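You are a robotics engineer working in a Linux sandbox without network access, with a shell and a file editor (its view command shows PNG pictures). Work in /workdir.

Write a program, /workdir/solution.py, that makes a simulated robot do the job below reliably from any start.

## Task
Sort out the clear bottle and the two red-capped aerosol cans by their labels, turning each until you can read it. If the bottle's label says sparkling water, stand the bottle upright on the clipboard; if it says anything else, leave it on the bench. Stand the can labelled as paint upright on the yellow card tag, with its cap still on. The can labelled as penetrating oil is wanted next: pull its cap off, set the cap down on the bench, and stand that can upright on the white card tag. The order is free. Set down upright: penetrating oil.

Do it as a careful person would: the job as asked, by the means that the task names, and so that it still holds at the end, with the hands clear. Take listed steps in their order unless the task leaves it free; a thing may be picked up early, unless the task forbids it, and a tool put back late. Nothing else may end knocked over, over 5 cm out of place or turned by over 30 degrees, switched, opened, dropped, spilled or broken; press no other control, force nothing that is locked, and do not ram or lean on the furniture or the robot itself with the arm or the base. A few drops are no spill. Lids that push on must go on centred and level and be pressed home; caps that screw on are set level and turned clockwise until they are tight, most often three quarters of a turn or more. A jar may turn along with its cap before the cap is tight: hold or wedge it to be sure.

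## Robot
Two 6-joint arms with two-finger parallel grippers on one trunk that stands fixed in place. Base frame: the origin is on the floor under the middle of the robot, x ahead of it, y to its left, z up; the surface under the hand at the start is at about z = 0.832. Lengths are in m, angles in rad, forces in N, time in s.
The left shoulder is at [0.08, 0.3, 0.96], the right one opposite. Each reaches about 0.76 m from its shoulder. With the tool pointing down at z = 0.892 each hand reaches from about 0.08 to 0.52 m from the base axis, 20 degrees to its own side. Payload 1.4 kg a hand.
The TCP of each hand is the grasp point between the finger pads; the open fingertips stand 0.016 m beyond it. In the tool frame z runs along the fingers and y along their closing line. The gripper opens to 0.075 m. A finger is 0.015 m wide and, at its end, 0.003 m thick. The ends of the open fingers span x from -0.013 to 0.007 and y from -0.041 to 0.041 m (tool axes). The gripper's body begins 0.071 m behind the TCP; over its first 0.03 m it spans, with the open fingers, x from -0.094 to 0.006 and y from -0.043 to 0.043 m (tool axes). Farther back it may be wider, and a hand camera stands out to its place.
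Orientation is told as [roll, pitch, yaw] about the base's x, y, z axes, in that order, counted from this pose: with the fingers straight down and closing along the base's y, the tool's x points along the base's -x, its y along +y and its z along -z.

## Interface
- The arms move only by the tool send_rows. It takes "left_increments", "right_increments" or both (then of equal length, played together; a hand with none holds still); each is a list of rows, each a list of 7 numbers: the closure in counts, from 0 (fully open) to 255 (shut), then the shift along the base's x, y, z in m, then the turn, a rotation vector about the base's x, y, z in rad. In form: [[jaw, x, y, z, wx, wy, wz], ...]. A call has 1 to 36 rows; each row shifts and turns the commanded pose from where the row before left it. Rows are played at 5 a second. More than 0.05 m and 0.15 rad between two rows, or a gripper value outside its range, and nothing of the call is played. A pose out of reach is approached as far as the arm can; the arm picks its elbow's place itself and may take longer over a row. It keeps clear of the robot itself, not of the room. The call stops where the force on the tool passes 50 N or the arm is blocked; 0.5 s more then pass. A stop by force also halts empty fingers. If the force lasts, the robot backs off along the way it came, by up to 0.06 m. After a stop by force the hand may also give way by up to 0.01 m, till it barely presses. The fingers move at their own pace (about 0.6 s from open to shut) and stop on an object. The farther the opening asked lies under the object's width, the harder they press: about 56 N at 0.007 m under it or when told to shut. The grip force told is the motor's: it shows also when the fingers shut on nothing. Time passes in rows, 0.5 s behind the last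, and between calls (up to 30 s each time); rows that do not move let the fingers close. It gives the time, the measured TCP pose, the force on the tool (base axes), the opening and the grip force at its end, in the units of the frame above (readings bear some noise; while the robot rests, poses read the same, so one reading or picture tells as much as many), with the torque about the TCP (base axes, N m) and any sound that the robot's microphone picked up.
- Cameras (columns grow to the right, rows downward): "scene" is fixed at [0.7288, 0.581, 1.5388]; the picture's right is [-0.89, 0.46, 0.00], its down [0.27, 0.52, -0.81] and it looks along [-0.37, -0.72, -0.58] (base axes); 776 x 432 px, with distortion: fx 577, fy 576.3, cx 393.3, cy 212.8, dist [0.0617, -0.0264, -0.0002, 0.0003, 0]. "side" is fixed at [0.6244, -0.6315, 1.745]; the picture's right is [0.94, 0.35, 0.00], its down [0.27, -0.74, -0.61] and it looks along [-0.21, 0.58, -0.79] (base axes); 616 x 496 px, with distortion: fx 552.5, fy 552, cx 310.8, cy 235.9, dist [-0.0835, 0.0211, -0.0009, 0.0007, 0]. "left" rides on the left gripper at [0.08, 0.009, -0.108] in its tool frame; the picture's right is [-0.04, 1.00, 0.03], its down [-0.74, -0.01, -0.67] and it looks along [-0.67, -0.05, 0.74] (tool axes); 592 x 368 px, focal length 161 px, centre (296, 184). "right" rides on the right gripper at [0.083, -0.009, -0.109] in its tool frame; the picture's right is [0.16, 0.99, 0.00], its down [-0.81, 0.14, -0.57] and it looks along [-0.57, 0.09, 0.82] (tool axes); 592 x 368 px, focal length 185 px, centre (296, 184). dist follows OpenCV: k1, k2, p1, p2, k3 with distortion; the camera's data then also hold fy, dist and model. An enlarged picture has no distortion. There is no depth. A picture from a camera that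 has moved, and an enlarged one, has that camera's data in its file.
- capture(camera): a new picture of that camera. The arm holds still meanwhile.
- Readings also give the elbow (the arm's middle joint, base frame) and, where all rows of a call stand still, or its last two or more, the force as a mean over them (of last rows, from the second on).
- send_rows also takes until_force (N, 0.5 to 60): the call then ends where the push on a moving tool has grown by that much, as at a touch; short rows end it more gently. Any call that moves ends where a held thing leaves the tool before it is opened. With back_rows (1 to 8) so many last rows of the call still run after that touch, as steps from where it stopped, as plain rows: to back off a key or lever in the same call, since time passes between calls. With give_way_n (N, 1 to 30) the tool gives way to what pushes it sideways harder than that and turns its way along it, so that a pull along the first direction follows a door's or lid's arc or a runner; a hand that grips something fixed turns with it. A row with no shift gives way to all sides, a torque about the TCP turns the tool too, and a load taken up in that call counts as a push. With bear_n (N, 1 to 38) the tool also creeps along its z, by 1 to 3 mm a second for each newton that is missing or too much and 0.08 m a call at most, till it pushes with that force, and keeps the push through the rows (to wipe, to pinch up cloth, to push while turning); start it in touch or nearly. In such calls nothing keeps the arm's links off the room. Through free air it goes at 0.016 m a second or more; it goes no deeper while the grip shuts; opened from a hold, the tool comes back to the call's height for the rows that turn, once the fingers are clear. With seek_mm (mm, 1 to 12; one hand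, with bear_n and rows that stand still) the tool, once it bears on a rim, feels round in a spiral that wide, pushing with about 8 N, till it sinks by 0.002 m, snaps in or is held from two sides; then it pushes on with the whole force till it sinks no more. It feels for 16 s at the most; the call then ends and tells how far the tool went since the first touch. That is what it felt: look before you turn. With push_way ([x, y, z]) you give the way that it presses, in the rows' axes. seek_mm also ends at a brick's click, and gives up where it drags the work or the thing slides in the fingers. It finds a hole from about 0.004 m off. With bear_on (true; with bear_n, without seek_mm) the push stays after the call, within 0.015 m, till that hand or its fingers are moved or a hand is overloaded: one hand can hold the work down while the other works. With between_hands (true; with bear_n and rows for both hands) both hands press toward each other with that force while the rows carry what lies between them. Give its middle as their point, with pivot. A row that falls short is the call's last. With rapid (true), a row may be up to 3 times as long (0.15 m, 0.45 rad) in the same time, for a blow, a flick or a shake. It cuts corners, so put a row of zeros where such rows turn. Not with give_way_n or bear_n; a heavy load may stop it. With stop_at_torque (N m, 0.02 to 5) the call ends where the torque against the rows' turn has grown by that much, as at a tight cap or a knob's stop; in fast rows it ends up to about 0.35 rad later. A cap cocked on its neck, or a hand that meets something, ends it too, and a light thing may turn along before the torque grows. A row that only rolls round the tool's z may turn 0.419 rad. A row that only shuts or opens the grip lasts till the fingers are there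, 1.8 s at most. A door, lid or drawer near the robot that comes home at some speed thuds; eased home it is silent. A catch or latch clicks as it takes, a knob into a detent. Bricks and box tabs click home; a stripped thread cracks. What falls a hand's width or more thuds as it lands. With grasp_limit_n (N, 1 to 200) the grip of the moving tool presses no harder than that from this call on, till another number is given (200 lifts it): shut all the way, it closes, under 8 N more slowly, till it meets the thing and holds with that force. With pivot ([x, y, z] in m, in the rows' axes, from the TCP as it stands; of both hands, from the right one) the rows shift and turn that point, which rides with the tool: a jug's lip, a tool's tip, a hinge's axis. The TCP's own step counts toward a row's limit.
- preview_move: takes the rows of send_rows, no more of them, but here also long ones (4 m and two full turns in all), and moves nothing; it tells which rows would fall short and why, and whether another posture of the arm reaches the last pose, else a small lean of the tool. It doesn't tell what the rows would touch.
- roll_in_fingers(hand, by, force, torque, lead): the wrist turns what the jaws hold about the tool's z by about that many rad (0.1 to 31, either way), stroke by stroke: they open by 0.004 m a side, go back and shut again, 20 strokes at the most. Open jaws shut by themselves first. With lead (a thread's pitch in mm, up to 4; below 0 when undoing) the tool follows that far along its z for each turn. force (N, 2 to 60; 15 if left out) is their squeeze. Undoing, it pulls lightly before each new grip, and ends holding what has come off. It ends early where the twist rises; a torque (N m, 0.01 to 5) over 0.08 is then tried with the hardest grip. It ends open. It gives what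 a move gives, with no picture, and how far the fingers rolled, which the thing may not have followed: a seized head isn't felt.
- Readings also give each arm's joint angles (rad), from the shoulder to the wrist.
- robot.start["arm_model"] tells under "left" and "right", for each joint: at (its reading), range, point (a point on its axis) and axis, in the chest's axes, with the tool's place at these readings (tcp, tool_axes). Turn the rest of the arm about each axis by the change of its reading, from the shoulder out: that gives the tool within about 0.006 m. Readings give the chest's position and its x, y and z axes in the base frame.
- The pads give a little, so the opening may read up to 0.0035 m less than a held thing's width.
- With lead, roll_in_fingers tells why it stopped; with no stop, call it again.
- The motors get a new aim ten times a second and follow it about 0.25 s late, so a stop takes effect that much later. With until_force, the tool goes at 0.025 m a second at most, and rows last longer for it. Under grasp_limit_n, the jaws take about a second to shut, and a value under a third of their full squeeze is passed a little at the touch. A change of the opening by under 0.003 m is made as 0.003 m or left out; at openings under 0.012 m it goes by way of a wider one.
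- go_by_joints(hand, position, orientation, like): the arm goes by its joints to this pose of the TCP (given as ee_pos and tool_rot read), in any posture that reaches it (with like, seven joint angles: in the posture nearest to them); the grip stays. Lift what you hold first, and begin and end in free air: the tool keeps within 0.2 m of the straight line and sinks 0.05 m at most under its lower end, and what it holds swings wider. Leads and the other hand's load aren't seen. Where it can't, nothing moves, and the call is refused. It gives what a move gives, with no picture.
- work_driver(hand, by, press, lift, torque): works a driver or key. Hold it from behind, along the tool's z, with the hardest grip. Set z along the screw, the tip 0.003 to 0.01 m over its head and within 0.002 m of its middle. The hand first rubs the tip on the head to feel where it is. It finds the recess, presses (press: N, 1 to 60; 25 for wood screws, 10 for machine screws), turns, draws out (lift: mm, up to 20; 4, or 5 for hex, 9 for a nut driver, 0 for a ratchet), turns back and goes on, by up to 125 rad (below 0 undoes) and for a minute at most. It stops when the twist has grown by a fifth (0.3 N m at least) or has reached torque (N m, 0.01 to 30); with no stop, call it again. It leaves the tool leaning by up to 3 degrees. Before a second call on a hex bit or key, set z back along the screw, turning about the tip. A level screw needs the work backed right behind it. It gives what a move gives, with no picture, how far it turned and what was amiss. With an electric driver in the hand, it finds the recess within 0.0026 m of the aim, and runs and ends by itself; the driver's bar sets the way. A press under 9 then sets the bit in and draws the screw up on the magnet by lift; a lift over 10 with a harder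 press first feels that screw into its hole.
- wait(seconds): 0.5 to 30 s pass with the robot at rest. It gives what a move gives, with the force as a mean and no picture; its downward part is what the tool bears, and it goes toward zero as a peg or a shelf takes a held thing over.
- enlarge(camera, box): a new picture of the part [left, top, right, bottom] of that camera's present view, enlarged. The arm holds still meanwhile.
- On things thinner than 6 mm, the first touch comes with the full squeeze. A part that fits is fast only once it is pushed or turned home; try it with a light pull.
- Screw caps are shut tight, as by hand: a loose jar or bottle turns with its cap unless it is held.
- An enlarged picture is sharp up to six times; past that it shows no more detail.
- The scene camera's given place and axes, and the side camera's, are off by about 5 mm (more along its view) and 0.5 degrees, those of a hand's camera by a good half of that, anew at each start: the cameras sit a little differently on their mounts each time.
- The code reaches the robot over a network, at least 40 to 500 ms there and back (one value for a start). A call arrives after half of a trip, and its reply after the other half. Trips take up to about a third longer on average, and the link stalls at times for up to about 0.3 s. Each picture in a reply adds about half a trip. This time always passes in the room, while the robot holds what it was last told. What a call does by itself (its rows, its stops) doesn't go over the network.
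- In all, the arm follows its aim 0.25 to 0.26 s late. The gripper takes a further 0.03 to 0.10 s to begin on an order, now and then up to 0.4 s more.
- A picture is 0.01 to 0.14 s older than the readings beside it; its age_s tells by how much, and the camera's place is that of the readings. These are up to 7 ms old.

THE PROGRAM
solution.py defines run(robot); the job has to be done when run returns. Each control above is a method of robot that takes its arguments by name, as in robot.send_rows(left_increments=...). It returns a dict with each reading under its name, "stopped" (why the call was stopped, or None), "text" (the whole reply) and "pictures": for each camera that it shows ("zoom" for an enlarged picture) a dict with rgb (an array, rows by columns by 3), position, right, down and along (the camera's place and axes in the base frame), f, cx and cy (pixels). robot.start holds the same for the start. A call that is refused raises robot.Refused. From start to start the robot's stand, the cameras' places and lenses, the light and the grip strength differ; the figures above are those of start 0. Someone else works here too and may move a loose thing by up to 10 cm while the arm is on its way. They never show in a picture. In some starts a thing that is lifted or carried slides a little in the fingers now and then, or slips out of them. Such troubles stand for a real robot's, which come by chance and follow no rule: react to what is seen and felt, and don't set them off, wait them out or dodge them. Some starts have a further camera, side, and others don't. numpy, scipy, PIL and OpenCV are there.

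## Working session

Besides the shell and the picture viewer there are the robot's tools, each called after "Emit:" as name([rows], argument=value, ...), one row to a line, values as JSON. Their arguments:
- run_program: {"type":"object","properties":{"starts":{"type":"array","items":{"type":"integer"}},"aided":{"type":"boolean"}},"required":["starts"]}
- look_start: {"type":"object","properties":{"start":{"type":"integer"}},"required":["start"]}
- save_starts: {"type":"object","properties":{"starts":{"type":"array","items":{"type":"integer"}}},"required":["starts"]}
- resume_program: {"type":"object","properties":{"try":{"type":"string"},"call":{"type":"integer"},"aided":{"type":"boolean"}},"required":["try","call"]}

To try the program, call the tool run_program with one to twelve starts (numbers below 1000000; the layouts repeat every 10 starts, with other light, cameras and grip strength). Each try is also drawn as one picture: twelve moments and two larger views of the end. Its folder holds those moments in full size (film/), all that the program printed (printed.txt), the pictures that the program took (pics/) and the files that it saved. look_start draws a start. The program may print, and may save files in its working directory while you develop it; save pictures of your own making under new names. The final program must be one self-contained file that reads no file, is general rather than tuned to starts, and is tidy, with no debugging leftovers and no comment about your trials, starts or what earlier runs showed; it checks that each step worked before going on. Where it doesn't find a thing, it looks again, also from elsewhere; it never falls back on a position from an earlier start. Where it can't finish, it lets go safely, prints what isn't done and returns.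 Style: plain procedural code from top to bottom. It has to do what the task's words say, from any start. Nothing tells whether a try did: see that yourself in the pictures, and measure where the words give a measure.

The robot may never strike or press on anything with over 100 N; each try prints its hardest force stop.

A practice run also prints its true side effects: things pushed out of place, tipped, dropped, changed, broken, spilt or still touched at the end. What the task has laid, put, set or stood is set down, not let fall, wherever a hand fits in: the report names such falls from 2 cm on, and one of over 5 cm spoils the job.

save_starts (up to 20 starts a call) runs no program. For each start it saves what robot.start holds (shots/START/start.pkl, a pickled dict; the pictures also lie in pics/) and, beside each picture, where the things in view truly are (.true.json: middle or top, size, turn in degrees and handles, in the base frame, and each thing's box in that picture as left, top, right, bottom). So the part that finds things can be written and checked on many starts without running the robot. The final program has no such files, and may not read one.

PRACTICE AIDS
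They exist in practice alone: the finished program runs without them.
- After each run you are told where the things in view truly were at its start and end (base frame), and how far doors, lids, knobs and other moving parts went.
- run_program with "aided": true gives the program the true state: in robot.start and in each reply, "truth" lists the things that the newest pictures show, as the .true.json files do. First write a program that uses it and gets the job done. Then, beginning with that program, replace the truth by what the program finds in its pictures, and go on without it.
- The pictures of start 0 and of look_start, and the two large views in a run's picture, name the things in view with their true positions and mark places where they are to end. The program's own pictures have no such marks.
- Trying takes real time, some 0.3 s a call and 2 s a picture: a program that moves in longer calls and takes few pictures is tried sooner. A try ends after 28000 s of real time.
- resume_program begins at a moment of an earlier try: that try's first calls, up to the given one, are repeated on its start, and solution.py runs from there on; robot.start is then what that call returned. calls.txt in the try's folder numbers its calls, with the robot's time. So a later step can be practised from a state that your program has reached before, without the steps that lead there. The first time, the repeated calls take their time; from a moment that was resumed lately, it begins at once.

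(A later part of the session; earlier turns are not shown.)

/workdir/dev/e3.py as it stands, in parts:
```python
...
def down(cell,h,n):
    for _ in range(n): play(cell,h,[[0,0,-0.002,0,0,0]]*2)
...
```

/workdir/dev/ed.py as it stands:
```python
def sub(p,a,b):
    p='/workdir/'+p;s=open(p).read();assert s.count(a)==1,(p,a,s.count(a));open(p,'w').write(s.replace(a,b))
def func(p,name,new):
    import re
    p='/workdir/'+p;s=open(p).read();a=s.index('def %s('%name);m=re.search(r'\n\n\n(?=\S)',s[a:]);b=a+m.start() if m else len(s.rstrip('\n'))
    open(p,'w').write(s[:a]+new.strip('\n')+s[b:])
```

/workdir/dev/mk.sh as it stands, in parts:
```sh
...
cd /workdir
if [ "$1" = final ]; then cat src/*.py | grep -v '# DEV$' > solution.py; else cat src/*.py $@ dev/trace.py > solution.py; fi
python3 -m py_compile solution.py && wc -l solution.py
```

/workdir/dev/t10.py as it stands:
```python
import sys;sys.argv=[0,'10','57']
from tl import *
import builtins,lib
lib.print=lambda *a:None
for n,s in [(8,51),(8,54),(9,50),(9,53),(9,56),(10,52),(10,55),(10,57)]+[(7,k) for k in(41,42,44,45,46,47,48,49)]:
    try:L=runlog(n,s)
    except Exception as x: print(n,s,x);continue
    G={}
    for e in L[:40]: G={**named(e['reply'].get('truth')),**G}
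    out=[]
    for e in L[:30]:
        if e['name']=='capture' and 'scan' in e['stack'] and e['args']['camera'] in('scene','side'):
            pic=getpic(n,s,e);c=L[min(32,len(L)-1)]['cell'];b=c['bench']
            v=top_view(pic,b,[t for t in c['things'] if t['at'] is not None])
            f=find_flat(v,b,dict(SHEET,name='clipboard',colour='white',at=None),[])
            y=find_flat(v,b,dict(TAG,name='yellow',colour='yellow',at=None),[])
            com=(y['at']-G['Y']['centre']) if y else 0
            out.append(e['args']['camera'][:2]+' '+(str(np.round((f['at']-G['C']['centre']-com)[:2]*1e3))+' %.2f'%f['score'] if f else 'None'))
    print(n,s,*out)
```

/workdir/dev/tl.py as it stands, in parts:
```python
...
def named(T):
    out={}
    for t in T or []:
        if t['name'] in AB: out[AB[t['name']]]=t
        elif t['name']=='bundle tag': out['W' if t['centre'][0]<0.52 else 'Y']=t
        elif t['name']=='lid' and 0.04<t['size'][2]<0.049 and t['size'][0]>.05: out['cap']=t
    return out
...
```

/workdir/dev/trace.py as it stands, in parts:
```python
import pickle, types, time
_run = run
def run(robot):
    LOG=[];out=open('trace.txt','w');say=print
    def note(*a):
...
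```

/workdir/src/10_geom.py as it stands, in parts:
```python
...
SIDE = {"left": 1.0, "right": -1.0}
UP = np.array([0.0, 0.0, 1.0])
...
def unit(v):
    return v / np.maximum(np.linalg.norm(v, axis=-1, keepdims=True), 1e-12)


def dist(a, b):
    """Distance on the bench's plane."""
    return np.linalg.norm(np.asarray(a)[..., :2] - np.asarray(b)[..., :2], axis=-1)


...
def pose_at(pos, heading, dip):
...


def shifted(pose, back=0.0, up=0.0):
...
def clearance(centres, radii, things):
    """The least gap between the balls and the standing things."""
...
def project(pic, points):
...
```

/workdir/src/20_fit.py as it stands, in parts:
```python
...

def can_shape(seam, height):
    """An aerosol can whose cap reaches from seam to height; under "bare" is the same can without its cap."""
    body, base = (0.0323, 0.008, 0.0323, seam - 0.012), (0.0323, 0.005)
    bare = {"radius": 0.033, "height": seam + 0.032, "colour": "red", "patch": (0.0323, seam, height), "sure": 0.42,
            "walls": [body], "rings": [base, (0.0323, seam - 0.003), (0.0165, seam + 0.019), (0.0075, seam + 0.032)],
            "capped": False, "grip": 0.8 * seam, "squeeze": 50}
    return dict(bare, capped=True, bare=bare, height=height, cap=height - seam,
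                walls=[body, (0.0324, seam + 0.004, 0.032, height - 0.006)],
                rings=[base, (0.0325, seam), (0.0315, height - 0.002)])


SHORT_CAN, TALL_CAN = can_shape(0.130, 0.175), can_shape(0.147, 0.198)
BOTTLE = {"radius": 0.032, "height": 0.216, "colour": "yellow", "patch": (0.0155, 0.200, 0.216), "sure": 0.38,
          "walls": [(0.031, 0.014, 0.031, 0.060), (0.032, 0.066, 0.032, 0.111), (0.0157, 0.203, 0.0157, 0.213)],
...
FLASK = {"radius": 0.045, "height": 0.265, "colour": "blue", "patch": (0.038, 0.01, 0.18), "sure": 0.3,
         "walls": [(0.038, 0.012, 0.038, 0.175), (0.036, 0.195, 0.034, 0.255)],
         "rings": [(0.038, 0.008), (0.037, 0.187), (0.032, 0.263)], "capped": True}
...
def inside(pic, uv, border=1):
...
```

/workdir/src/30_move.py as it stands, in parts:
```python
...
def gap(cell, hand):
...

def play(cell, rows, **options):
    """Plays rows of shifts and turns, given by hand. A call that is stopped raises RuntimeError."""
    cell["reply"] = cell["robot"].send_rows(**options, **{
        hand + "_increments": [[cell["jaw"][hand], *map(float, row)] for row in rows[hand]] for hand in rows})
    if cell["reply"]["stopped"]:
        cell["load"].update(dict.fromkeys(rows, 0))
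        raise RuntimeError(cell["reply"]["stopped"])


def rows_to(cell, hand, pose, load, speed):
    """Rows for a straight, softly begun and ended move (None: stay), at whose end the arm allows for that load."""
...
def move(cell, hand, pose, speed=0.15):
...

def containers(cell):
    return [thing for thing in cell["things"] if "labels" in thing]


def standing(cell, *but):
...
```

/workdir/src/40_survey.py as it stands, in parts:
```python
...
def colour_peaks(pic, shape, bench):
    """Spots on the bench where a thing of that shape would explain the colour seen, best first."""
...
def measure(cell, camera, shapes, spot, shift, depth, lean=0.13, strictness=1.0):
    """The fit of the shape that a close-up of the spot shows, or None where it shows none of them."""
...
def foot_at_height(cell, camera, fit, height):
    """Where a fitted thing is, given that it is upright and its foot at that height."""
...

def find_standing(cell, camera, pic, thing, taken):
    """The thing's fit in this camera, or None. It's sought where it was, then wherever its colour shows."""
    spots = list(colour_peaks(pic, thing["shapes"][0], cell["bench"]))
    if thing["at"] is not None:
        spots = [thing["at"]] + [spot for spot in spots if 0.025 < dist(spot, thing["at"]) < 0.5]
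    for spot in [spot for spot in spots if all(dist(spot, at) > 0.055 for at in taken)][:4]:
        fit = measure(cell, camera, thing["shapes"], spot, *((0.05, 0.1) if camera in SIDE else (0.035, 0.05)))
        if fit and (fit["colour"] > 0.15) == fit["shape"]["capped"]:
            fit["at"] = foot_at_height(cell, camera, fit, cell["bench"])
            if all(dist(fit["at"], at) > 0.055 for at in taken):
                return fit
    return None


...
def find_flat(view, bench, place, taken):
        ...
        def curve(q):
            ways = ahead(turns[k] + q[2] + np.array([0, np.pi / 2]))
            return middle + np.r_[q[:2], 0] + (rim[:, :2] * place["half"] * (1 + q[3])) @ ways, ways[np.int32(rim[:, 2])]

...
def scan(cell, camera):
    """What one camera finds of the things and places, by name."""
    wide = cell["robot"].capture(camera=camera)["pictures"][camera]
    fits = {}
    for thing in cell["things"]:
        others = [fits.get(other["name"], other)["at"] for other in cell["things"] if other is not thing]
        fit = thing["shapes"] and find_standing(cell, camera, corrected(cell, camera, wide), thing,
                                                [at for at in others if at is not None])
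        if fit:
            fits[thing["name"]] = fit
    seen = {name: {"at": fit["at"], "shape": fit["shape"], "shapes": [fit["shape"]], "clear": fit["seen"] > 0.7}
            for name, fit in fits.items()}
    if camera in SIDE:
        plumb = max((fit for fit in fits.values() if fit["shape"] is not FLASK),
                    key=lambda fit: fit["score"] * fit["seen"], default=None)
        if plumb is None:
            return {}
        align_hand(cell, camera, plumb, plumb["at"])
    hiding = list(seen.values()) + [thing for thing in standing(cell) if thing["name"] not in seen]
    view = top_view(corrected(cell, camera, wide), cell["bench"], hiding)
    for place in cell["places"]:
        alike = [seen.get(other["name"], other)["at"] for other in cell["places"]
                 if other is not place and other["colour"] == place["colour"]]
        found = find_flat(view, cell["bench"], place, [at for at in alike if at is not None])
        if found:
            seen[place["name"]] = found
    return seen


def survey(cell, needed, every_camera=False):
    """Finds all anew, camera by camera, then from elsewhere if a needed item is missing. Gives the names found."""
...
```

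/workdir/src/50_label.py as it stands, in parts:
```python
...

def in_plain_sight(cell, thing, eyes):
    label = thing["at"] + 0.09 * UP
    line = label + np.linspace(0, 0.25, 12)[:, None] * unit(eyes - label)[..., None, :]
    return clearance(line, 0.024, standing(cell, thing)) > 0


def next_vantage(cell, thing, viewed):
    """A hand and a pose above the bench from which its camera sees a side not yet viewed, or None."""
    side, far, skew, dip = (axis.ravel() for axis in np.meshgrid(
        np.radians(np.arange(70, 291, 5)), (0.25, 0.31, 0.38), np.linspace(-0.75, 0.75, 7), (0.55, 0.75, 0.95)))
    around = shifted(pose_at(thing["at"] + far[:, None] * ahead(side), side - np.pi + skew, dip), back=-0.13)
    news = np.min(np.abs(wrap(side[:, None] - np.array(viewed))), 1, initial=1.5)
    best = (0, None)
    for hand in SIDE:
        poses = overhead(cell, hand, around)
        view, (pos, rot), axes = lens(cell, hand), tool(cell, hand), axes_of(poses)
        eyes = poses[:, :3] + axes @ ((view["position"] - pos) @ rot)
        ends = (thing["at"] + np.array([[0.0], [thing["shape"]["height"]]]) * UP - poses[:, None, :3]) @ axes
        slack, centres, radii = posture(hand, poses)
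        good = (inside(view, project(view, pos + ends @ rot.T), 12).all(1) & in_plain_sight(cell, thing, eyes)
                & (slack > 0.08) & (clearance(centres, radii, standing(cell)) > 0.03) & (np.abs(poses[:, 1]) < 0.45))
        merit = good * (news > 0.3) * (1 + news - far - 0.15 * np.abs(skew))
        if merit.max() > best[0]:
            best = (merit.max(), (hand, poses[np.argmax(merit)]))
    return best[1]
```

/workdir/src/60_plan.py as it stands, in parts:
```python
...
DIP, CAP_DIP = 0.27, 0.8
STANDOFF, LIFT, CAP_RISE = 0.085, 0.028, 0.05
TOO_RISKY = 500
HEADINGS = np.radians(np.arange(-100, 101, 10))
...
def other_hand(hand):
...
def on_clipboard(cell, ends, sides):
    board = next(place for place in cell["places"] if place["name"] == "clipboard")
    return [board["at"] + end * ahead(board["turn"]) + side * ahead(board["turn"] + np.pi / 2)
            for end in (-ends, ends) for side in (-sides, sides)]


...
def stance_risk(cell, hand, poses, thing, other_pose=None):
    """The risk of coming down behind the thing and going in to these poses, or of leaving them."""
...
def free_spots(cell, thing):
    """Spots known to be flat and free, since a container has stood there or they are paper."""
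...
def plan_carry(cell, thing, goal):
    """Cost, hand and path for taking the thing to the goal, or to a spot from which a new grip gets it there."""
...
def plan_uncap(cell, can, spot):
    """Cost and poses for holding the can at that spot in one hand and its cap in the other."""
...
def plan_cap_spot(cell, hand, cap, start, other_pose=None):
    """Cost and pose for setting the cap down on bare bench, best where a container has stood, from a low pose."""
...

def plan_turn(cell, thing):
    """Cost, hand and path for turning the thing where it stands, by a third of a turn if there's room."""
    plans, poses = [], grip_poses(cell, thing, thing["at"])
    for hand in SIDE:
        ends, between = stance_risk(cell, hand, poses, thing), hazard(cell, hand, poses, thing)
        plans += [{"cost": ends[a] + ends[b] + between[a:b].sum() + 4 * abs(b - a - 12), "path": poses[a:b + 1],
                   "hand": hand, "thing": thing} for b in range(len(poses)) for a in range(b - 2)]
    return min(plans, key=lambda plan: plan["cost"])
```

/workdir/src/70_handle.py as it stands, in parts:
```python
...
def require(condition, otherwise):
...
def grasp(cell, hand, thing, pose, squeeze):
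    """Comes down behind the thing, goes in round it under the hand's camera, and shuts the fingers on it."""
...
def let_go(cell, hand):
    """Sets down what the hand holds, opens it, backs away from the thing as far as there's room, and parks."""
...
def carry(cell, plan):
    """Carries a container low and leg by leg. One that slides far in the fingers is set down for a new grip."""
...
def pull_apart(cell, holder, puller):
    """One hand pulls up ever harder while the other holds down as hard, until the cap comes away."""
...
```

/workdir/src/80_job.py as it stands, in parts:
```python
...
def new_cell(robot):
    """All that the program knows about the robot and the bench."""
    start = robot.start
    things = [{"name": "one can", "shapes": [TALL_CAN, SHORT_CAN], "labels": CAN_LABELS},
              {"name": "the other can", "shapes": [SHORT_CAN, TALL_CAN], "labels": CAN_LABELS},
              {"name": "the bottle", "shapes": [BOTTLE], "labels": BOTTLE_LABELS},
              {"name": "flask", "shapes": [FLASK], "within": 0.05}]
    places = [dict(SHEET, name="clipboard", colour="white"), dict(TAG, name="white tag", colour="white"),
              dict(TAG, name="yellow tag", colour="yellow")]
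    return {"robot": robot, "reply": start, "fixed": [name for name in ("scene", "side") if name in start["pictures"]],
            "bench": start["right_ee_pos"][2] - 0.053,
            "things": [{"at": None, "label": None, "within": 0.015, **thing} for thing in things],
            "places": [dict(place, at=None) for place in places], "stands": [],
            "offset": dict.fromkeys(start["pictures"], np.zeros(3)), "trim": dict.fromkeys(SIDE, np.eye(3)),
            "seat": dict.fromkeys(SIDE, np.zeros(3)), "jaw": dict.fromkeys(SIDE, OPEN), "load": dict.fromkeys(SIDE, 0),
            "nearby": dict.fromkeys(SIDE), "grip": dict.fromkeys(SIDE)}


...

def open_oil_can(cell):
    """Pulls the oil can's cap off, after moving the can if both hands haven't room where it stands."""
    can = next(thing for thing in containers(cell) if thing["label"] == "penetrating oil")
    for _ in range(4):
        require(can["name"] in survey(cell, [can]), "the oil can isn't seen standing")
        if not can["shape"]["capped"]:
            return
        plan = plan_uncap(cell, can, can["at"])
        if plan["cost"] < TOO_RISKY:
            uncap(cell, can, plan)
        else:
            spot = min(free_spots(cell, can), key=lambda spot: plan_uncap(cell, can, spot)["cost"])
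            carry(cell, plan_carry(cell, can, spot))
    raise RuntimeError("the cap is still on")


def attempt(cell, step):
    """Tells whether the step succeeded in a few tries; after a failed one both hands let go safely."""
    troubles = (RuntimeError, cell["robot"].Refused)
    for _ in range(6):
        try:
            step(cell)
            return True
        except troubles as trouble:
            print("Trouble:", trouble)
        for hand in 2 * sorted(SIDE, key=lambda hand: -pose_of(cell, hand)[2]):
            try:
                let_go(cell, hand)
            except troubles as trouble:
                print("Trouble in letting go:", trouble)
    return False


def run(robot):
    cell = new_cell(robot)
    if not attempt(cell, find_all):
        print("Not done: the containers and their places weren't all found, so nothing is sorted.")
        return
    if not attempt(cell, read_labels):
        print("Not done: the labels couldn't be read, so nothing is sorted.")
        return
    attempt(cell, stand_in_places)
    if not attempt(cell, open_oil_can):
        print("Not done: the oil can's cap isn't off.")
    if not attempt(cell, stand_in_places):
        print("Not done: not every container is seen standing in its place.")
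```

```bash
cd /workdir/runs; ls 008_start51 010_start52; cat 008_start51/printed.txt | head -20; tail -5 010_start52/calls.txt; cd ../dev; python3 tl.py 010 52 211 275 | cut -c1-170
```

```text
008_start51:
calls.txt
film
film.png
log.pkl
pics
printed.txt
solution.py
trace.txt

010_start52:
calls.txt
film
film.png
log.pkl
pics
printed.txt
solution.py
trace.txt
Trouble: the bottle isn't before the hand
Trouble: the bottle isn't before the hand
Trouble: the bottle isn't before the hand
Trouble: the bottle isn't before the hand
Trouble: the bottle isn't before the hand
Trouble: the bottle isn't before the hand
Trouble: stopped in row 5 (left hand): the arm was blocked; the commanded pose is now the measured one
Trouble: stopped in row 5 (left hand): the held thing left the tool; the commanded pose is now the measured on
Trouble in letting go: stopped in row 4 (left hand): the force on the tool passed its limit at 53 N (the readi
Trouble: there is no room to pull the cap off and set it down
Trouble: there is no room to pull the cap off and set it down
Trouble: there is no room to pull the cap off and set it down
Trouble: there is no room to pull the cap off and set it down
Not done: the oil can's cap isn't off.
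Trouble: white tag has moved
Trouble: the bottle isn't before the hand
Trouble: white tag has moved
Trouble: white tag has moved
Trouble: white tag has moved
Trouble: the bottle isn't before the hand
282 457.6 s enlarge
283 459.1 s capture
284 459.9 s enlarge
285 460.7 s enlarge
286 461.6 s enlarge
212 r travel d186,321,47 p428,47,336 r100,13 L0.0 F-4,-1,0 g75 | O 415,132,1 t0 y-40 W 418,134,0 t0 y92 cap 415,132,132 t0 y-40  
217 r grasp d2,7,-229 p434,58,111 r100,13 L0.0 F-2,-2,2 g75 |  
223 r grasp d-11,30,1 p423,81,94 r100,12 L0.0 F-5,-2,0 g75 |  
225 r grasp d-3,25,3 p418,106,95 r100,13 L0.0 F-3,-3,1 g75 |  
227 r grasp d-3,34,2 p417,140,98 r100,13 L0.0 F-4,-4,1 g75 |  
228 r set_jaw d0,0,0 p417,140,98 r100,13 L0.0 F-2,-1,0 g64 | O 416,132,1 t0 y-40 cap 416,132,132 t0 y-40  
229 l travel d144,-53,-29 p383,216,263 r-69,46 L0.0 F-2,0,-1 g75 |  
234 l grasp d4,1,-98 p387,217,164 r-70,46 L0.0 F3,0,1 g75 |  
240 l grasp d13,-31,1 p394,190,155 r-70,46 L0.0 F-4,1,-2 g75 |  
242 l grasp d9,-26,0 p404,166,157 r-70,45 L0.0 F-4,0,-1 g75 |  
244 l grasp d11,-33,-2 p416,145,156 r-69,47 L0.0 F-7,5,-3 g75 | O 421,128,1 t0 y-41 cap 421,128,132 t0 y-41  
245 l set_jaw d0,0,0 p416,142,157 r-69,47 L0.0 F-5,3,0 g64 | O 421,129,1 t0 y-41 cap 421,129,132 t0 y-41  
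246 l bear d3,-2,6 p416,141,157 r-69,47 L1.5 F-7,3,-1 g64 | cap 422,129,132 t0 y-41  
246 r bear d-2,-3,-11 p422,137,98 r99,13 L-1.5 F-2,-4,3 g64 |  
247 l bear d3,-2,7 p417,141,157 r-69,47 L3.0 F-2,2,-2 g64 | O 422,129,1 t0 y-41  
247 r bear d-2,-3,-11 p422,137,97 r99,13 L-3.0 F-2,-3,5 g64 |  
248 l bear d3,-2,7 p419,137,164 r-70,45 L4.5 F1,2,2 g64 | O 423,128,1 t0 y-41 cap 424,124,137 t1 y-41 pop 
248 r bear d-3,-3,-11 p423,137,97 r98,13 L-4.5 F2,-1,6 g64 | pop 
249 l pull_ap d-5,8,20 p420,141,184 r-69,46 L0.0 F-3,0,-4 g64 | O 423,129,1 t0 y-41 cap 425,126,158 t1 y-41  
250 l uncap d-10,11,21 p414,146,209 r-71,45 L0.0 F-2,-1,-3 g64 | O 422,129,1 t0 y-41 cap 418,131,182 t2 y-43  
251 l uncap d-31,80,-4 p385,229,210 r-70,45 L0.0 F6,1,3 g64 | cap 389,212,184 t2 y-42  
252 l uncap d-2,-2,-157 p382,228,59 r-70,45 L0.0 F0,1,3 g64 | cap 387,213,34 t2 y-42  
253 l uncap d123,114,-6 p504,339,49 r-21,46 L0.0 F-5,-2,-1 g64 | cap 511,326,23 t1 y7  
254 l set_dow d0,0,-17 p506,340,36 r-21,46 L0.0 F1,0,3 g64 | cap 514,329,11 t1 y8  
255 l bear d-3,0,-4 p504,341,34 r-20,46 L-0.7 F1,1,3 g64 | cap 512,330,9 t0 y8  
256 l bear d-3,0,-4 p501,341,29 r-20,47 L-1.4 F1,2,2 g64 | cap 508,330,4 t1 y8  
257 l bear d-3,0,-4 p499,340,26 r-20,48 L-2.1 F0,0,3 g64 | cap 507,330,0 t1 y8  
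258 l bear d-3,0,-3 p499,341,26 r-20,48 L-2.8 F-1,0,2 g64 |  
259 l bear d4,0,5 p499,341,26 r-20,47 L-1.8 F-2,0,1 g64 |  
260 l set_jaw d0,0,0 p499,341,26 r-20,47 L-1.8 F-1,0,0 g75 | cap 507,330,0 t0 y8  
261 l let_go d-80,29,20 p419,370,41 r-20,48 L0.0 F6,2,0 g75 |  
262 l travel d0,0,212 p416,362,264 r-20,46 L0.0 F-4,-2,-6 g75 |  
263 l travel d-176,-92,26 p245,268,291 r-15,51 L0.0 F2,3,-2 g75 |  
264 r bear d7,8,34 p418,142,98 r99,13 L0.0 F-4,-3,3 g64 | O 417,133,1 t0 y-41 W 417,134,0 t0 y92  
265 r bear d-1,-1,-5 p418,141,98 r99,13 L-0.7 F-2,-1,1 g64 |  
266 r bear d1,2,8 p418,141,98 r99,13 L0.3 F-1,-2,1 g64 | O 417,134,1 t0 y-40  
267 r set_jaw d0,0,0 p419,141,99 r99,12 L0.3 F0,-1,1 g75 |  
268 r let_go d13,-83,20 p434,62,111 r99,13 L0.0 F4,3,-1 g75 |  
269 r travel d0,0,209 p429,63,343 r100,11 L0.0 F-10,-2,-7 g75 |  
270 r travel d-189,-333,-53 p243,-265,288 r14,51 L0.0 F2,-3,4 g75 |  
```

```bash
cd /workdir/runs; grep -n -B8 -A12 'left the tool' 008_start51/trace.txt | grep -v 'enlarge\|^[0-9]*-fit\|flat' | cut -c1-210 | head -40; grep -l 'left the tool' */trace.txt
```

```text
765-  #324 t433 l d1,-3,6 p297,-18,156.5 r-99,47.0,-0.5 L3.0 F-3,5,-3 g65.4 bear<pull_apart   
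766-  #324 t433 r d-4,-3,-9 p299,-21,97.2 r80,12.4,-0.4 L-3.0 F0,-2,3 g64.0 bear<pull_apart   
767-  #325 t434 l d1,-3,6 p297,-18,156.6 r-99,47.0,-0.6 L4.5 F0,5,-1 g65.3 bear<pull_apart  pop 
768-  #325 t434 r d-4,-3,-9 p299,-21,96.9 r80,12.4,-0.2 L-4.5 F2,-2,4 g64.0 bear<pull_apart  pop 
769-  #326 t435 l d1,-3,6 p298,-19,158.8 r-99,46.7,-0.6 L6.0 F-2,6,-4 g65.3 bear<pull_apart   
770-  #326 t435 r d-4,-3,-9 p299,-21,96.5 r80,12.6,-0.2 L-6.0 F1,-3,6 g64.0 bear<pull_apart   
771-  #327 t437 l d1,-3,6 p298,-19,159.3 r-99,46.7,-0.6 L7.5 F0,2,-2 g65.3 bear<pull_apart   
772-  #327 t437 r d-4,-3,-9 p299,-21,96.0 r79,12.6,-0.2 L-7.5 F1,0,6 g64.0 bear<pull_apart   
773:  #328 t439 l d-3,10,47 p298,-25,167.1 r-99,44.9,-0.4 L7.5 F2,0,1 g32.0 pull_apart<uncap stopped in row 5 (left hand): the held thing left the tool; the commanded pose is now the measured one  
774:Trouble: stopped in row 5 (left hand): the held thing left the tool; the commanded pose is now the measured one
775-  #329 t442 l d1,-2,-67 p305,-31,227.1 r-100,43.3,4.6 L7.5 F-0,-1,7 g0.0 settle<set_down   
776-  #330 t443 l d-5,13,-31 p311,-45,189.2 r-101,39.2,3.4 L7.5 F1,-3,13 g0.0 settle<set_down   
777-  #331 t445 l d-7,20,-26 p312,-51,182.9 r-101,38.0,3.3 L7.5 F-0,-5,17 g0.0 settle<set_down   
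778-  #332 t447 l d-4,14,-38 p314,-52,179.2 r-101,37.7,3.5 L0.0 F-5,1,23 g0.0 bear<set_down   
779-  #333 t448 l d-1,1,-3 p318,-55,171.0 r-99,38.1,1.1 L-0.7 F-5,0,24 g0.0 bear<set_down   
780-  #334 t450 l d0,-1,2 p318,-56,170.8 r-99,37.5,0.3 L-0.2 F-4,1,24 g0.0 bear<set_down   
781-  #335 t456 l d0,0,0 p318,-56,170.9 r-99,37.4,0.4 L-0.2 F-3,-1,24 g21.4 set_jaws<let_go   
782-  #336 t458 l d9,55,11 p319,-57,171.8 r-99,37.0,0.1 L0.0 F-6,-26,20 g23.8 let_go<attempt   
783-  #337 t460 l d0,0,108 p323,-47,175.0 r-101,33.5,2.7 L0.0 F-3,-27,-4 g20.6 travel<park  snap 
784-  #338 t462 l d-77,294,97 p317,-24,193.5 r-103,43.5,-5.0 L0.0 F1,-2,1 g56.2 travel<park stopped in row 4 (left hand): the force on the tool passed its limit at 53 N (the readings are from after the stop) (h
785-Trouble in letting go: stopped in row 4 (left hand): the force on the tool passed its limit at 53 N (the readings are from after the stop) (hand on the other arm); the commanded pose is now the measured one
786-  #339 t463 r d-1,-1,-21 p291,15,125.6 r83,8.6,0.9 L-7.5 F-2,-2,7 g61.8 settle<set_down   
008_start51/trace.txt
```

```bash
cd /workdir/dev; python3 - <<'E'
from ed import *
func('src/20_fit.py','can_shape','''
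def can_shape(seam, height):
    """An aerosol can whose cap reaches from seam to height; under "bare" and "cap" are the two parts alone."""
    body, base, cap = (0.0323, 0.008, 0.0323, seam - 0.012), (0.0323, 0.005), height - seam
    bare = {"radius": 0.033, "height": seam + 0.032, "colour": "red", "patch": (0.0323, seam, height), "sure": 0.42,
            "walls": [body], "rings": [base, (0.0323, seam - 0.003), (0.0165, seam + 0.019), (0.0075, seam + 0.032)],
            "capped": False, "grip": 0.8 * seam, "squeeze": 50}
    loose_cap = dict(bare, capped=True, height=cap, patch=(0.0323, 0, cap), grip=cap - 0.02, squeeze=30,
                     walls=[(0.0324, 0.004, 0.032, cap - 0.006)], rings=[(0.0325, 0), (0.0315, cap - 0.002)])
    return dict(bare, capped=True, bare=bare, cap=loose_cap, height=height,
                walls=[body, (0.0324, seam + 0.004, 0.032, height - 0.006)],
                rings=[base, (0.0325, seam), (0.0315, height - 0.002)])
''')
func('src/30_move.py','play','''
def play(cell, rows, **options):
    """Plays rows of shifts and turns, given by hand. A call that is stopped raises RuntimeError once all is still."""
    reply = cell["reply"] = cell["robot"].send_rows(**options, **{
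        hand + "_increments": [[cell["jaw"][hand], *map(float, row)] for row in rows[hand]] for hand in rows})
    if reply["stopped"]:
        cell["reply"] = cell["robot"].wait(seconds=0.5)
        cell["load"].update(dict.fromkeys(rows, 0))
        raise RuntimeError(reply["stopped"])
''')
func('src/40_survey.py','find_standing','''
def in_plain_sight(cell, thing, target, eyes, margin):
    """Tells for each eye whether nothing else stands within the margin of its line of sight to a target point."""
    line = target + np.linspace(0, 0.3, 16)[:, None] * unit(eyes - target)[..., None, :]
    return clearance(line, margin, standing(cell, thing)) > 0


def find_standing(cell, camera, pic, thing, taken):
    """The thing's fit in this camera, or None. It's sought where it was, then wherever its colour shows."""
    patch = np.mean(thing["shapes"][0]["patch"][1:]) * UP
    spots = [spot for spot in colour_peaks(pic, thing["shapes"][0], cell["bench"])
             if in_plain_sight(cell, thing, spot + patch, pic["position"], 0)]
    if thing["at"] is not None:
        spots = [thing["at"]] + [spot for spot in spots if 0.025 < dist(spot, thing["at"]) < 0.5]
    for spot in [spot for spot in spots if all(dist(spot, at) > 0.055 for at in taken)][:4]:
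        fit = measure(cell, camera, thing["shapes"], spot, *((0.05, 0.1) if camera in SIDE else (0.035, 0.05)))
        if fit and (fit["colour"] > 0.15) == fit["shape"]["capped"]:
            fit["at"] = foot_at_height(cell, camera, fit, cell["bench"])
            if all(dist(fit["at"], at) > 0.055 for at in taken):
                return fit
    return None
''')
sub('src/40_survey.py','np.linspace(0, 0.3, 16)[:, None] * unit(eyes - target)[..., None, :]','np.linspace(0, 0.85, 30)[:, None] * (eyes - target)[..., None, :]')
sub('src/50_label.py','''def in_plain_sight(cell, thing, eyes):
    label = thing["at"] + 0.09 * UP
    line = label + np.linspace(0, 0.25, 12)[:, None] * unit(eyes - label)[..., None, :]
    return clearance(line, 0.024, standing(cell, thing)) > 0


''','')
sub('src/50_label.py','''(inside(view, project(view, pos + ends @ rot.T), 12).all(1) & in_plain_sight(cell, thing, eyes)
                & (slack > 0.08) & (clearance(centres, radii, standing(cell)) > 0.03) & (np.abs(poses[:, 1]) < 0.45))''',
'''(inside(view, project(view, pos + ends @ rot.T), 12).all(1) & (np.abs(poses[:, 1]) < 0.45)
                & in_plain_sight(cell, thing, thing["at"] + 0.09 * UP, eyes, 0.024)
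                & (slack > 0.08) & (clearance(centres, radii, standing(cell)) > 0.03))''')
sub('src/40_survey.py','''        plumb = max((fit for fit in fits.values() if fit["shape"] is not FLASK),''','''        plumb = max((fits[thing["name"]] for thing in containers(cell) if thing["name"] in fits),''')
sub('src/40_survey.py','''            return middle + np.r_[q[:2], 0] + (rim[:, :2] * place["half"] * (1 + q[3])) @ ways, ways[np.int32(rim[:, 2])]''',
'''            edge = (1 + q[3]) * (rim[:, :2] * place["half"]) @ ways
            return middle + np.r_[q[:2], 0] + edge, ways[np.int32(rim[:, 2])]''')
sub('src/60_plan.py','''def plan_turn(''','''def plan_cap_move(cell, cap):
    """Cost, hand and both poses for taking the loose cap up from where it stands and setting it on bare bench."""
    plans, poses = [], pose_at(cap["at"] + cap["shape"]["grip"] * UP, HEADINGS, CAP_DIP)
    for hand in SIDE:
        risks = stance_risk(cell, hand, poses, cap)
        cost, spot = plan_cap_spot(cell, hand, cap, shifted(poses[np.argmin(risks)], up=LIFT))
        plans.append({"cost": risks.min() + cost, "hand": hand, "take": poses[np.argmin(risks)], "spot": spot})
    return min(plans, key=lambda plan: plan["cost"])


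def plan_turn(''')
func('src/70_handle.py','uncap','''
def put_cap(cell, hand, cap, spot):
    move(cell, hand, shifted(spot, up=LIFT), 0.1)
    require(gap(cell, hand) > 0.045, "the cap has left the fingers")
    let_go(cell, hand)
    cap["put at"] = cap["at"]


def uncap(cell, can, cap, plan):
    """One hand holds the can where it stands; the other pulls the cap off, brings it low and sets it down."""
    holder, puller, shape = plan["holder"], other_hand(plan["holder"]), can["shape"]
    cap.update(shape=shape["cap"], shapes=[], at=None)
    drop = shape["height"] - cap["shape"]["height"]
    beside = shifted(plan["pull"], back=0.095, up=LIFT - drop)
    cost, spot = plan_cap_spot(cell, puller, cap, beside, plan["hold"])
    print("uncap", holder, round(plan["cost"]), np.degrees([plan["hold"][3], plan["pull"][3]]), round(cost), spot)  # DEV
    require(max(plan["cost"], cost) < TOO_RISKY, "there is no room to pull the cap off and set it down")
    grasp(cell, holder, can, plan["hold"], shape["squeeze"])
    grasp(cell, puller, can, plan["pull"], cap["shape"]["squeeze"])
    can["shapes"] = [shape["bare"], shape]
    pull_apart(cell, holder, puller)
    move(cell, puller, shifted(plan["pull"], back=0.015, up=CAP_RISE), 0.08)
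    HOOK(cell, "cap above", puller)  # DEV
    move(cell, puller, shifted(plan["pull"], back=0.095, up=CAP_RISE), 0.1)
    cell["nearby"][puller] = cap
    cell["grip"][puller]["floor"] -= drop
    HOOK(cell, "cap beside", puller)  # DEV
    move(cell, puller, beside, 0.12)
    put_cap(cell, puller, cap, spot)
    let_go(cell, holder)


def move_cap(cell, cap, plan):
    print("movecap", plan)  # DEV
    require(plan["cost"] < TOO_RISKY, "there is no room to take the cap up")
    grasp(cell, plan["hand"], cap, plan["take"], cap["shape"]["squeeze"])
    move(cell, plan["hand"], shifted(plan["take"], up=LIFT), 0.06)
    put_cap(cell, plan["hand"], cap, plan["spot"])
''')
sub('src/80_job.py','''              {"name": "flask", "shapes": [FLASK], "within": 0.05}]''','''              {"name": "flask", "shapes": [FLASK], "within": 0.05},
              {"name": "the cap", "shapes": [], "put at": None}]''')
func('src/80_job.py','open_oil_can','''
def open_oil_can(cell):
    """Pulls the oil can's cap off, after moving the can if both hands haven't room where it stands."""
    can = next(thing for thing in containers(cell) if thing["label"] == "penetrating oil")
    for _ in range(4):
        require(can["name"] in survey(cell, [can]), "the oil can isn't seen standing")
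        if not can["shape"]["capped"]:
            return
        plan = plan_uncap(cell, can, can["at"])
        if plan["cost"] < TOO_RISKY:
            uncap(cell, can, named(cell, "the cap"), plan)
        else:
            spot = min(free_spots(cell, can) + [can["at"]], key=lambda spot: plan_uncap(cell, can, spot)["cost"])
            require(plan_uncap(cell, can, spot)["cost"] < TOO_RISKY, "there is no room to pull the cap off")
            carry(cell, plan_carry(cell, can, spot))
    raise RuntimeError("the cap is still on")


def check_cap(cell):
    """Makes sure that the cap stands where it was put; one that fell or has shifted is taken up and set down anew."""
    cap = named(cell, "the cap")
    cap["shapes"] = [cap["shape"]]
    for _ in range(3):
        require(cap["name"] in survey(cell, [cap]), "the cap isn't seen standing")
        if cap["put at"] is not None and dist(cap["at"], cap["put at"]) < 0.04:
            return
        move_cap(cell, cap, plan_cap_move(cell, cap))
    raise RuntimeError("the cap doesn't stay where it is put")
''')
sub('src/80_job.py','''        print("Not done: the oil can's cap isn't off.")
''','''        print("Not done: the oil can's cap isn't off.")
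    elif not attempt(cell, check_cap, 3):
        print("Not done: the cap isn't seen set down on the bench.")
''')
sub('src/80_job.py','def attempt(cell, step):','def attempt(cell, step, tries=6):')
sub('src/80_job.py','''    for _ in range(6):
        try:''','''    for _ in range(tries):
        try:''')
sub('src/80_job.py','(RuntimeError, cell["robot"].Refused)','(RuntimeError, ValueError, cv2.error, cell["robot"].Refused)')
sub('src/30_move.py','''def containers(cell):''','''def named(cell, name):
    return next(item for item in cell["things"] + cell["places"] if item["name"] == name)


def containers(cell):''')
sub('src/60_plan.py','''next(place for place in cell["places"] if place["name"] == "clipboard")''','named(cell, "clipboard")')
sub('dev/trace.py','_run = run\n','_run = run\nglobals().setdefault("HOOK",lambda *a:None)\n')
E
sed -i 's/\bnamed(/tnamed(/g' tl.py hs.py t10.py
cat > x_drop.py <<'E'

DONE=set()
def HOOK(cell,where,hand):
    if where==WHERE and where not in DONE:
        DONE.add(where)
        cell["robot"].send_rows(**{hand+"_increments":[[20,0,0,0,0,0,0]]*3})
        cell["reply"]=cell["robot"].send_rows(**{hand+"_increments":[[255,0,0,0,0,0,0]]*5})
        raise RuntimeError("test drop")
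WHERE="cap beside"
E
./mk.sh dev/x_drop.py
```

```text
1379 solution.py
```

Emit:
run_program(starts=[58,59,62], aided=true)

```text
start 58: the program ran to its end; ended at 600 s after 531 calls; force stops 0; side effects: none; picture: runs/011_start58/film.png
truly, at the start (base frame, m): water bottle middle [0.533, 0.205, 0.934], turned 22.0 degrees; clipboard middle [0.57, -0.204, 0.836], turned 100.0 degrees; spray can middle [0.505, 0.017, 0.917], turned -174.0 degrees; bundle tag middle [0.671, 0.075, 0.828], turned 95.0 degrees; penetrating oil can middle [0.507, 0.365, 0.908], turned 25.0 degrees; bundle tag middle [0.43, 0.183, 0.828], turned 95.0 degrees; lid middle [0.507, 0.365, 0.98], turned 25.0 degrees; lid middle [0.533, 0.205, 1.038], turned 22.0 degrees; thin straight rod outer bend middle [0.591, 0.356, 0.831], turned to 0.0 degrees (shut 0.0, open 50.0); thin straight rod middle [0.559, 0.472, 0.831], turned 15.0 degrees; thin straight rod leg middle [0.617, 0.262, 0.831], turned to 0.0 degrees (shut 0.0, open 50.0); rusty thin straight rod outer bend middle [0.637, 0.363, 0.831], turned to -0.0 degrees (shut 0.0, open 50.0); rusty thin straight rod middle bend middle [0.636, 0.375, 0.831], turned to -0.0 degrees (shut 0.0, open 50.0); rusty thin straight rod inner bend middle [0.635, 0.387, 0.831], turned to -0.0 degrees (shut 0.0, open 50.0); rusty thin straight rod leg middle [0.646, 0.266, 0.831], turned to -0.0 degrees (shut 0.0, open 50.0); lid middle [0.505, 0.017, 1.0], turned -174.0 degrees
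truly, at the end (base frame, m): water bottle middle [0.571, -0.199, 0.938], turned 0.0 degrees; clipboard middle [0.57, -0.204, 0.836], turned 100.0 degrees; spray can middle [0.67, 0.076, 0.918], turned -177.0 degrees; bundle tag middle [0.671, 0.075, 0.828], turned 95.0 degrees; penetrating oil can middle [0.432, 0.186, 0.909], turned -61.0 degrees; bundle tag middle [0.43, 0.183, 0.828], turned 95.0 degrees; lid middle [0.432, 0.186, 0.981], turned -61.0 degrees; lid middle [0.571, -0.199, 1.041], turned 0.0 degrees
truly, parts that move: thin straight rod outer bend turns from 0 (shut) to 50 (open) degrees: 0 at the start, 0 to 0 on the way, 0 at the end; thin straight rod leg turns from 0 (shut) to 50 (open) degrees: 0 at the start, 0 to 0 on the way, 0 at the end; rusty thin straight rod outer bend turns from 0 (shut) to 50 (open) degrees: -0 at the start, -0 to -0 on the way, -0 at the end; rusty thin straight rod middle bend turns from 0 (shut) to 50 (open) degrees: -0 at the start, -0 to -0 on the way, -0 at the end; rusty thin straight rod inner bend turns from 0 (shut) to 50 (open) degrees: -0 at the start, -0 to -0 on the way, -0 at the end; rusty thin straight rod leg turns from 0 (shut) to 50 (open) degrees: -0 at the start, -0 to -0 on the way, -0 at the end; thin straight rod leg turns from 0 (shut) to 50 (open) degrees: 0 at the start, 0 to 0 on the way, 0 at the end; thin straight rod leg turns from 0 (shut) to 50 (open) degrees: 0 at the start, 0 to 0 on the way, 0 at the end
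Trouble: the hand didn't get round the other can
Trouble: the hand didn't get round the other can
Trouble: the hand didn't get round the other can
Trouble: the hand didn't get round the other can
Trouble: the hand didn't get round the other can
Trouble: the hand didn't get round the other can
Not done: the oil can's cap isn't off.

start 59: the program ran to its end; ended at 337 s after 338 calls; force stops 0; side effects: lubricant can/cap was dropped, not set down; picture: runs/011_start59/film.png
truly, at the start (base frame, m): water bottle middle [0.474, -0.048, 0.93], turned 0.0 degrees; clipboard middle [0.551, -0.245, 0.832], turned 115.0 degrees; spray can middle [0.536, 0.16, 0.913], turned -167.0 degrees; bundle tag middle [0.653, 0.001, 0.824], turned 97.0 degrees; penetrating oil can middle [0.479, 0.281, 0.904], turned 18.0 degrees; bundle tag middle [0.41, 0.104, 0.824], turned 97.0 degrees; lid middle [0.479, 0.281, 0.977], turned 18.0 degrees; vacuum flask middle [0.444, 0.46, 0.95], turned 179.0 degrees; thin straight rod inner bend middle [0.569, 0.299, 0.827], turned to 0.0 degrees (shut 0.0, open 50.0); thin straight rod middle [0.55, 0.394, 0.827], turned 11.0 degrees; thin straight rod middle bend middle [0.571, 0.287, 0.827], turned to 0.0 degrees (shut 0.0, open 50.0); thin straight rod outer bend middle [0.573, 0.275, 0.827], turned to 0.0 degrees (shut 0.0, open 50.0); flask cup middle [0.444, 0.46, 1.056], turned 179.0 degrees; lid middle [0.536, 0.16, 0.997], turned -167.0 degrees; lid middle [0.474, -0.048, 1.034], turned 0.0 degrees; rusty thin straight rod inner bend middle [0.609, 0.313, 0.827], turned to -0.0 degrees (shut 0.0, open 50.0)
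truly, at the end (base frame, m): water bottle middle [0.552, -0.247, 0.934], turned -31.0 degrees; clipboard middle [0.551, -0.245, 0.832], turned 115.0 degrees; spray can middle [0.651, 0.005, 0.914], turned -171.0 degrees; bundle tag middle [0.653, 0.001, 0.824], turned 96.0 degrees; penetrating oil can middle [0.409, 0.1, 0.905], turned -20.0 degrees; bundle tag middle [0.41, 0.104, 0.824], turned 97.0 degrees; flask cup middle [0.444, 0.46, 1.056], turned 179.0 degrees; lid middle [0.552, -0.247, 1.038], turned -31.0 degrees; vacuum flask middle [0.444, 0.46, 0.95], turned 179.0 degrees; lid middle [0.432, 0.171, 0.847], turned -41.0 degrees; thin straight rod inner bend middle [0.569, 0.299, 0.827], turned to 0.0 degrees (shut 0.0, open 50.0); thin straight rod middle bend middle [0.571, 0.287, 0.827], turned to 0.0 degrees (shut 0.0, open 50.0); thin straight rod outer bend middle [0.573, 0.275, 0.827], turned to 0.0 degrees (shut 0.0, open 50.0); thin straight rod middle [0.55, 0.394, 0.827], turned 11.0 degrees
truly, parts that move: thin straight rod inner bend turns from 0 (shut) to 50 (open) degrees: 0 at the start, 0 to 0 on the way, 0 at the end; thin straight rod middle bend turns from 0 (shut) to 50 (open) degrees: 0 at the start, 0 to 0 on the way, 0 at the end; thin straight rod outer bend turns from 0 (shut) to 50 (open) degrees: 0 at the start, 0 to 0 on the way, 0 at the end; rusty thin straight rod inner bend turns from 0 (shut) to 50 (open) degrees: -0 at the start, -0 to -0 on the way, -0 at the end; thin straight rod leg turns from 0 (shut) to 50 (open) degrees: 0 at the start, 0 to 0 on the way, 0 at the end; rusty thin straight rod leg turns from 0 (shut) to 50 (open) degrees: -0 at the start, -0 to -0 on the way, -0 at the end; thin straight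 rod leg turns from 0 (shut) to 50 (open) degrees: 0 at the start, 0 to 0 on the way, 0 at the end; thin straight rod leg turns from 0 (shut) to 50 (open) degrees: 0 at the start, 0 to 0 on the way, 0 at the end
Trouble: test drop
Trouble: there is no room to take the cap up
Trouble: there is no room to take the cap up
Trouble: there is no room to take the cap up
Not done: the cap isn't seen set down on the bench.

start 62: the program ran to its end; ended at 327 s after 324 calls; force stops 0; side effects: none; picture: runs/011_start62/film.png
truly, at the start (base frame, m): water bottle middle [0.475, -0.022, 0.948], turned 20.0 degrees; clipboard middle [0.526, -0.255, 0.85], turned 80.0 degrees; spray can middle [0.548, 0.194, 0.931], turned 175.0 degrees; bundle tag middle [0.653, 0.013, 0.842], turned 92.0 degrees; penetrating oil can middle [0.505, 0.336, 0.922], turned 1.0 degrees; bundle tag middle [0.418, 0.134, 0.842], turned 92.0 degrees; lid middle [0.505, 0.336, 0.994], turned 1.0 degrees; lid middle [0.548, 0.194, 1.014], turned 175.0 degrees; thin straight rod leg middle [0.603, 0.21, 0.844], turned to 0.0 degrees (shut 0.0, open 50.0); thin straight rod middle [0.594, 0.428, 0.844], turned 2.0 degrees; lid middle [0.475, -0.022, 1.051], turned 20.0 degrees; rusty thin straight rod middle [0.629, 0.423, 0.844], turned 2.0 degrees; rusty thin straight rod leg middle [0.638, 0.206, 0.844], turned to -0.0 degrees (shut 0.0, open 50.0); thin straight rod middle [0.665, 0.419, 0.844], turned 2.0 degrees; thin straight rod leg middle [0.673, 0.201, 0.844], turned to 0.0 degrees (shut 0.0, open 50.0)
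truly, at the end (base frame, m): water bottle middle [0.528, -0.255, 0.952], turned 21.0 degrees; clipboard middle [0.526, -0.255, 0.85], turned 80.0 degrees; spray can middle [0.654, 0.014, 0.932], turned 176.0 degrees; bundle tag middle [0.653, 0.013, 0.842], turned 92.0 degrees; penetrating oil can middle [0.417, 0.13, 0.923], turned -40.0 degrees; bundle tag middle [0.418, 0.134, 0.842], turned 93.0 degrees; lid middle [0.528, -0.255, 1.055], turned 21.0 degrees; lid middle [0.547, 0.199, 0.864], turned -148.0 degrees
truly, parts that move: thin straight rod leg turns from 0 (shut) to 50 (open) degrees: 0 at the start, 0 to 0 on the way, 0 at the end; rusty thin straight rod leg turns from 0 (shut) to 50 (open) degrees: -0 at the start, -0 to -0 on the way, -0 at the end; thin straight rod leg turns from 0 (shut) to 50 (open) degrees: 0 at the start, 0 to 0 on the way, 0 at the end; thin straight rod leg turns from 0 (shut) to 50 (open) degrees: 0 at the start, 0 to 0 on the way, 0 at the end; thin straight rod outer bend turns from 0 (shut) to 50 (open) degrees: 0 at the start, 0 to 0 on the way, 0 at the end; thin straight rod middle bend turns from 0 (shut) to 50 (open) degrees: 0 at the start, 0 to 0 on the way, 0 at the end; rusty thin straight rod outer bend turns from 0 (shut) to 50 (open) degrees: -0 at the start, -0 to -0 on the way, -0 at the end; thin straight rod inner bend turns from 0 (shut) to 50 (open) degrees: 0 at the start, 0 to 0 on the way, 0 at the end
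Trouble: test drop
```

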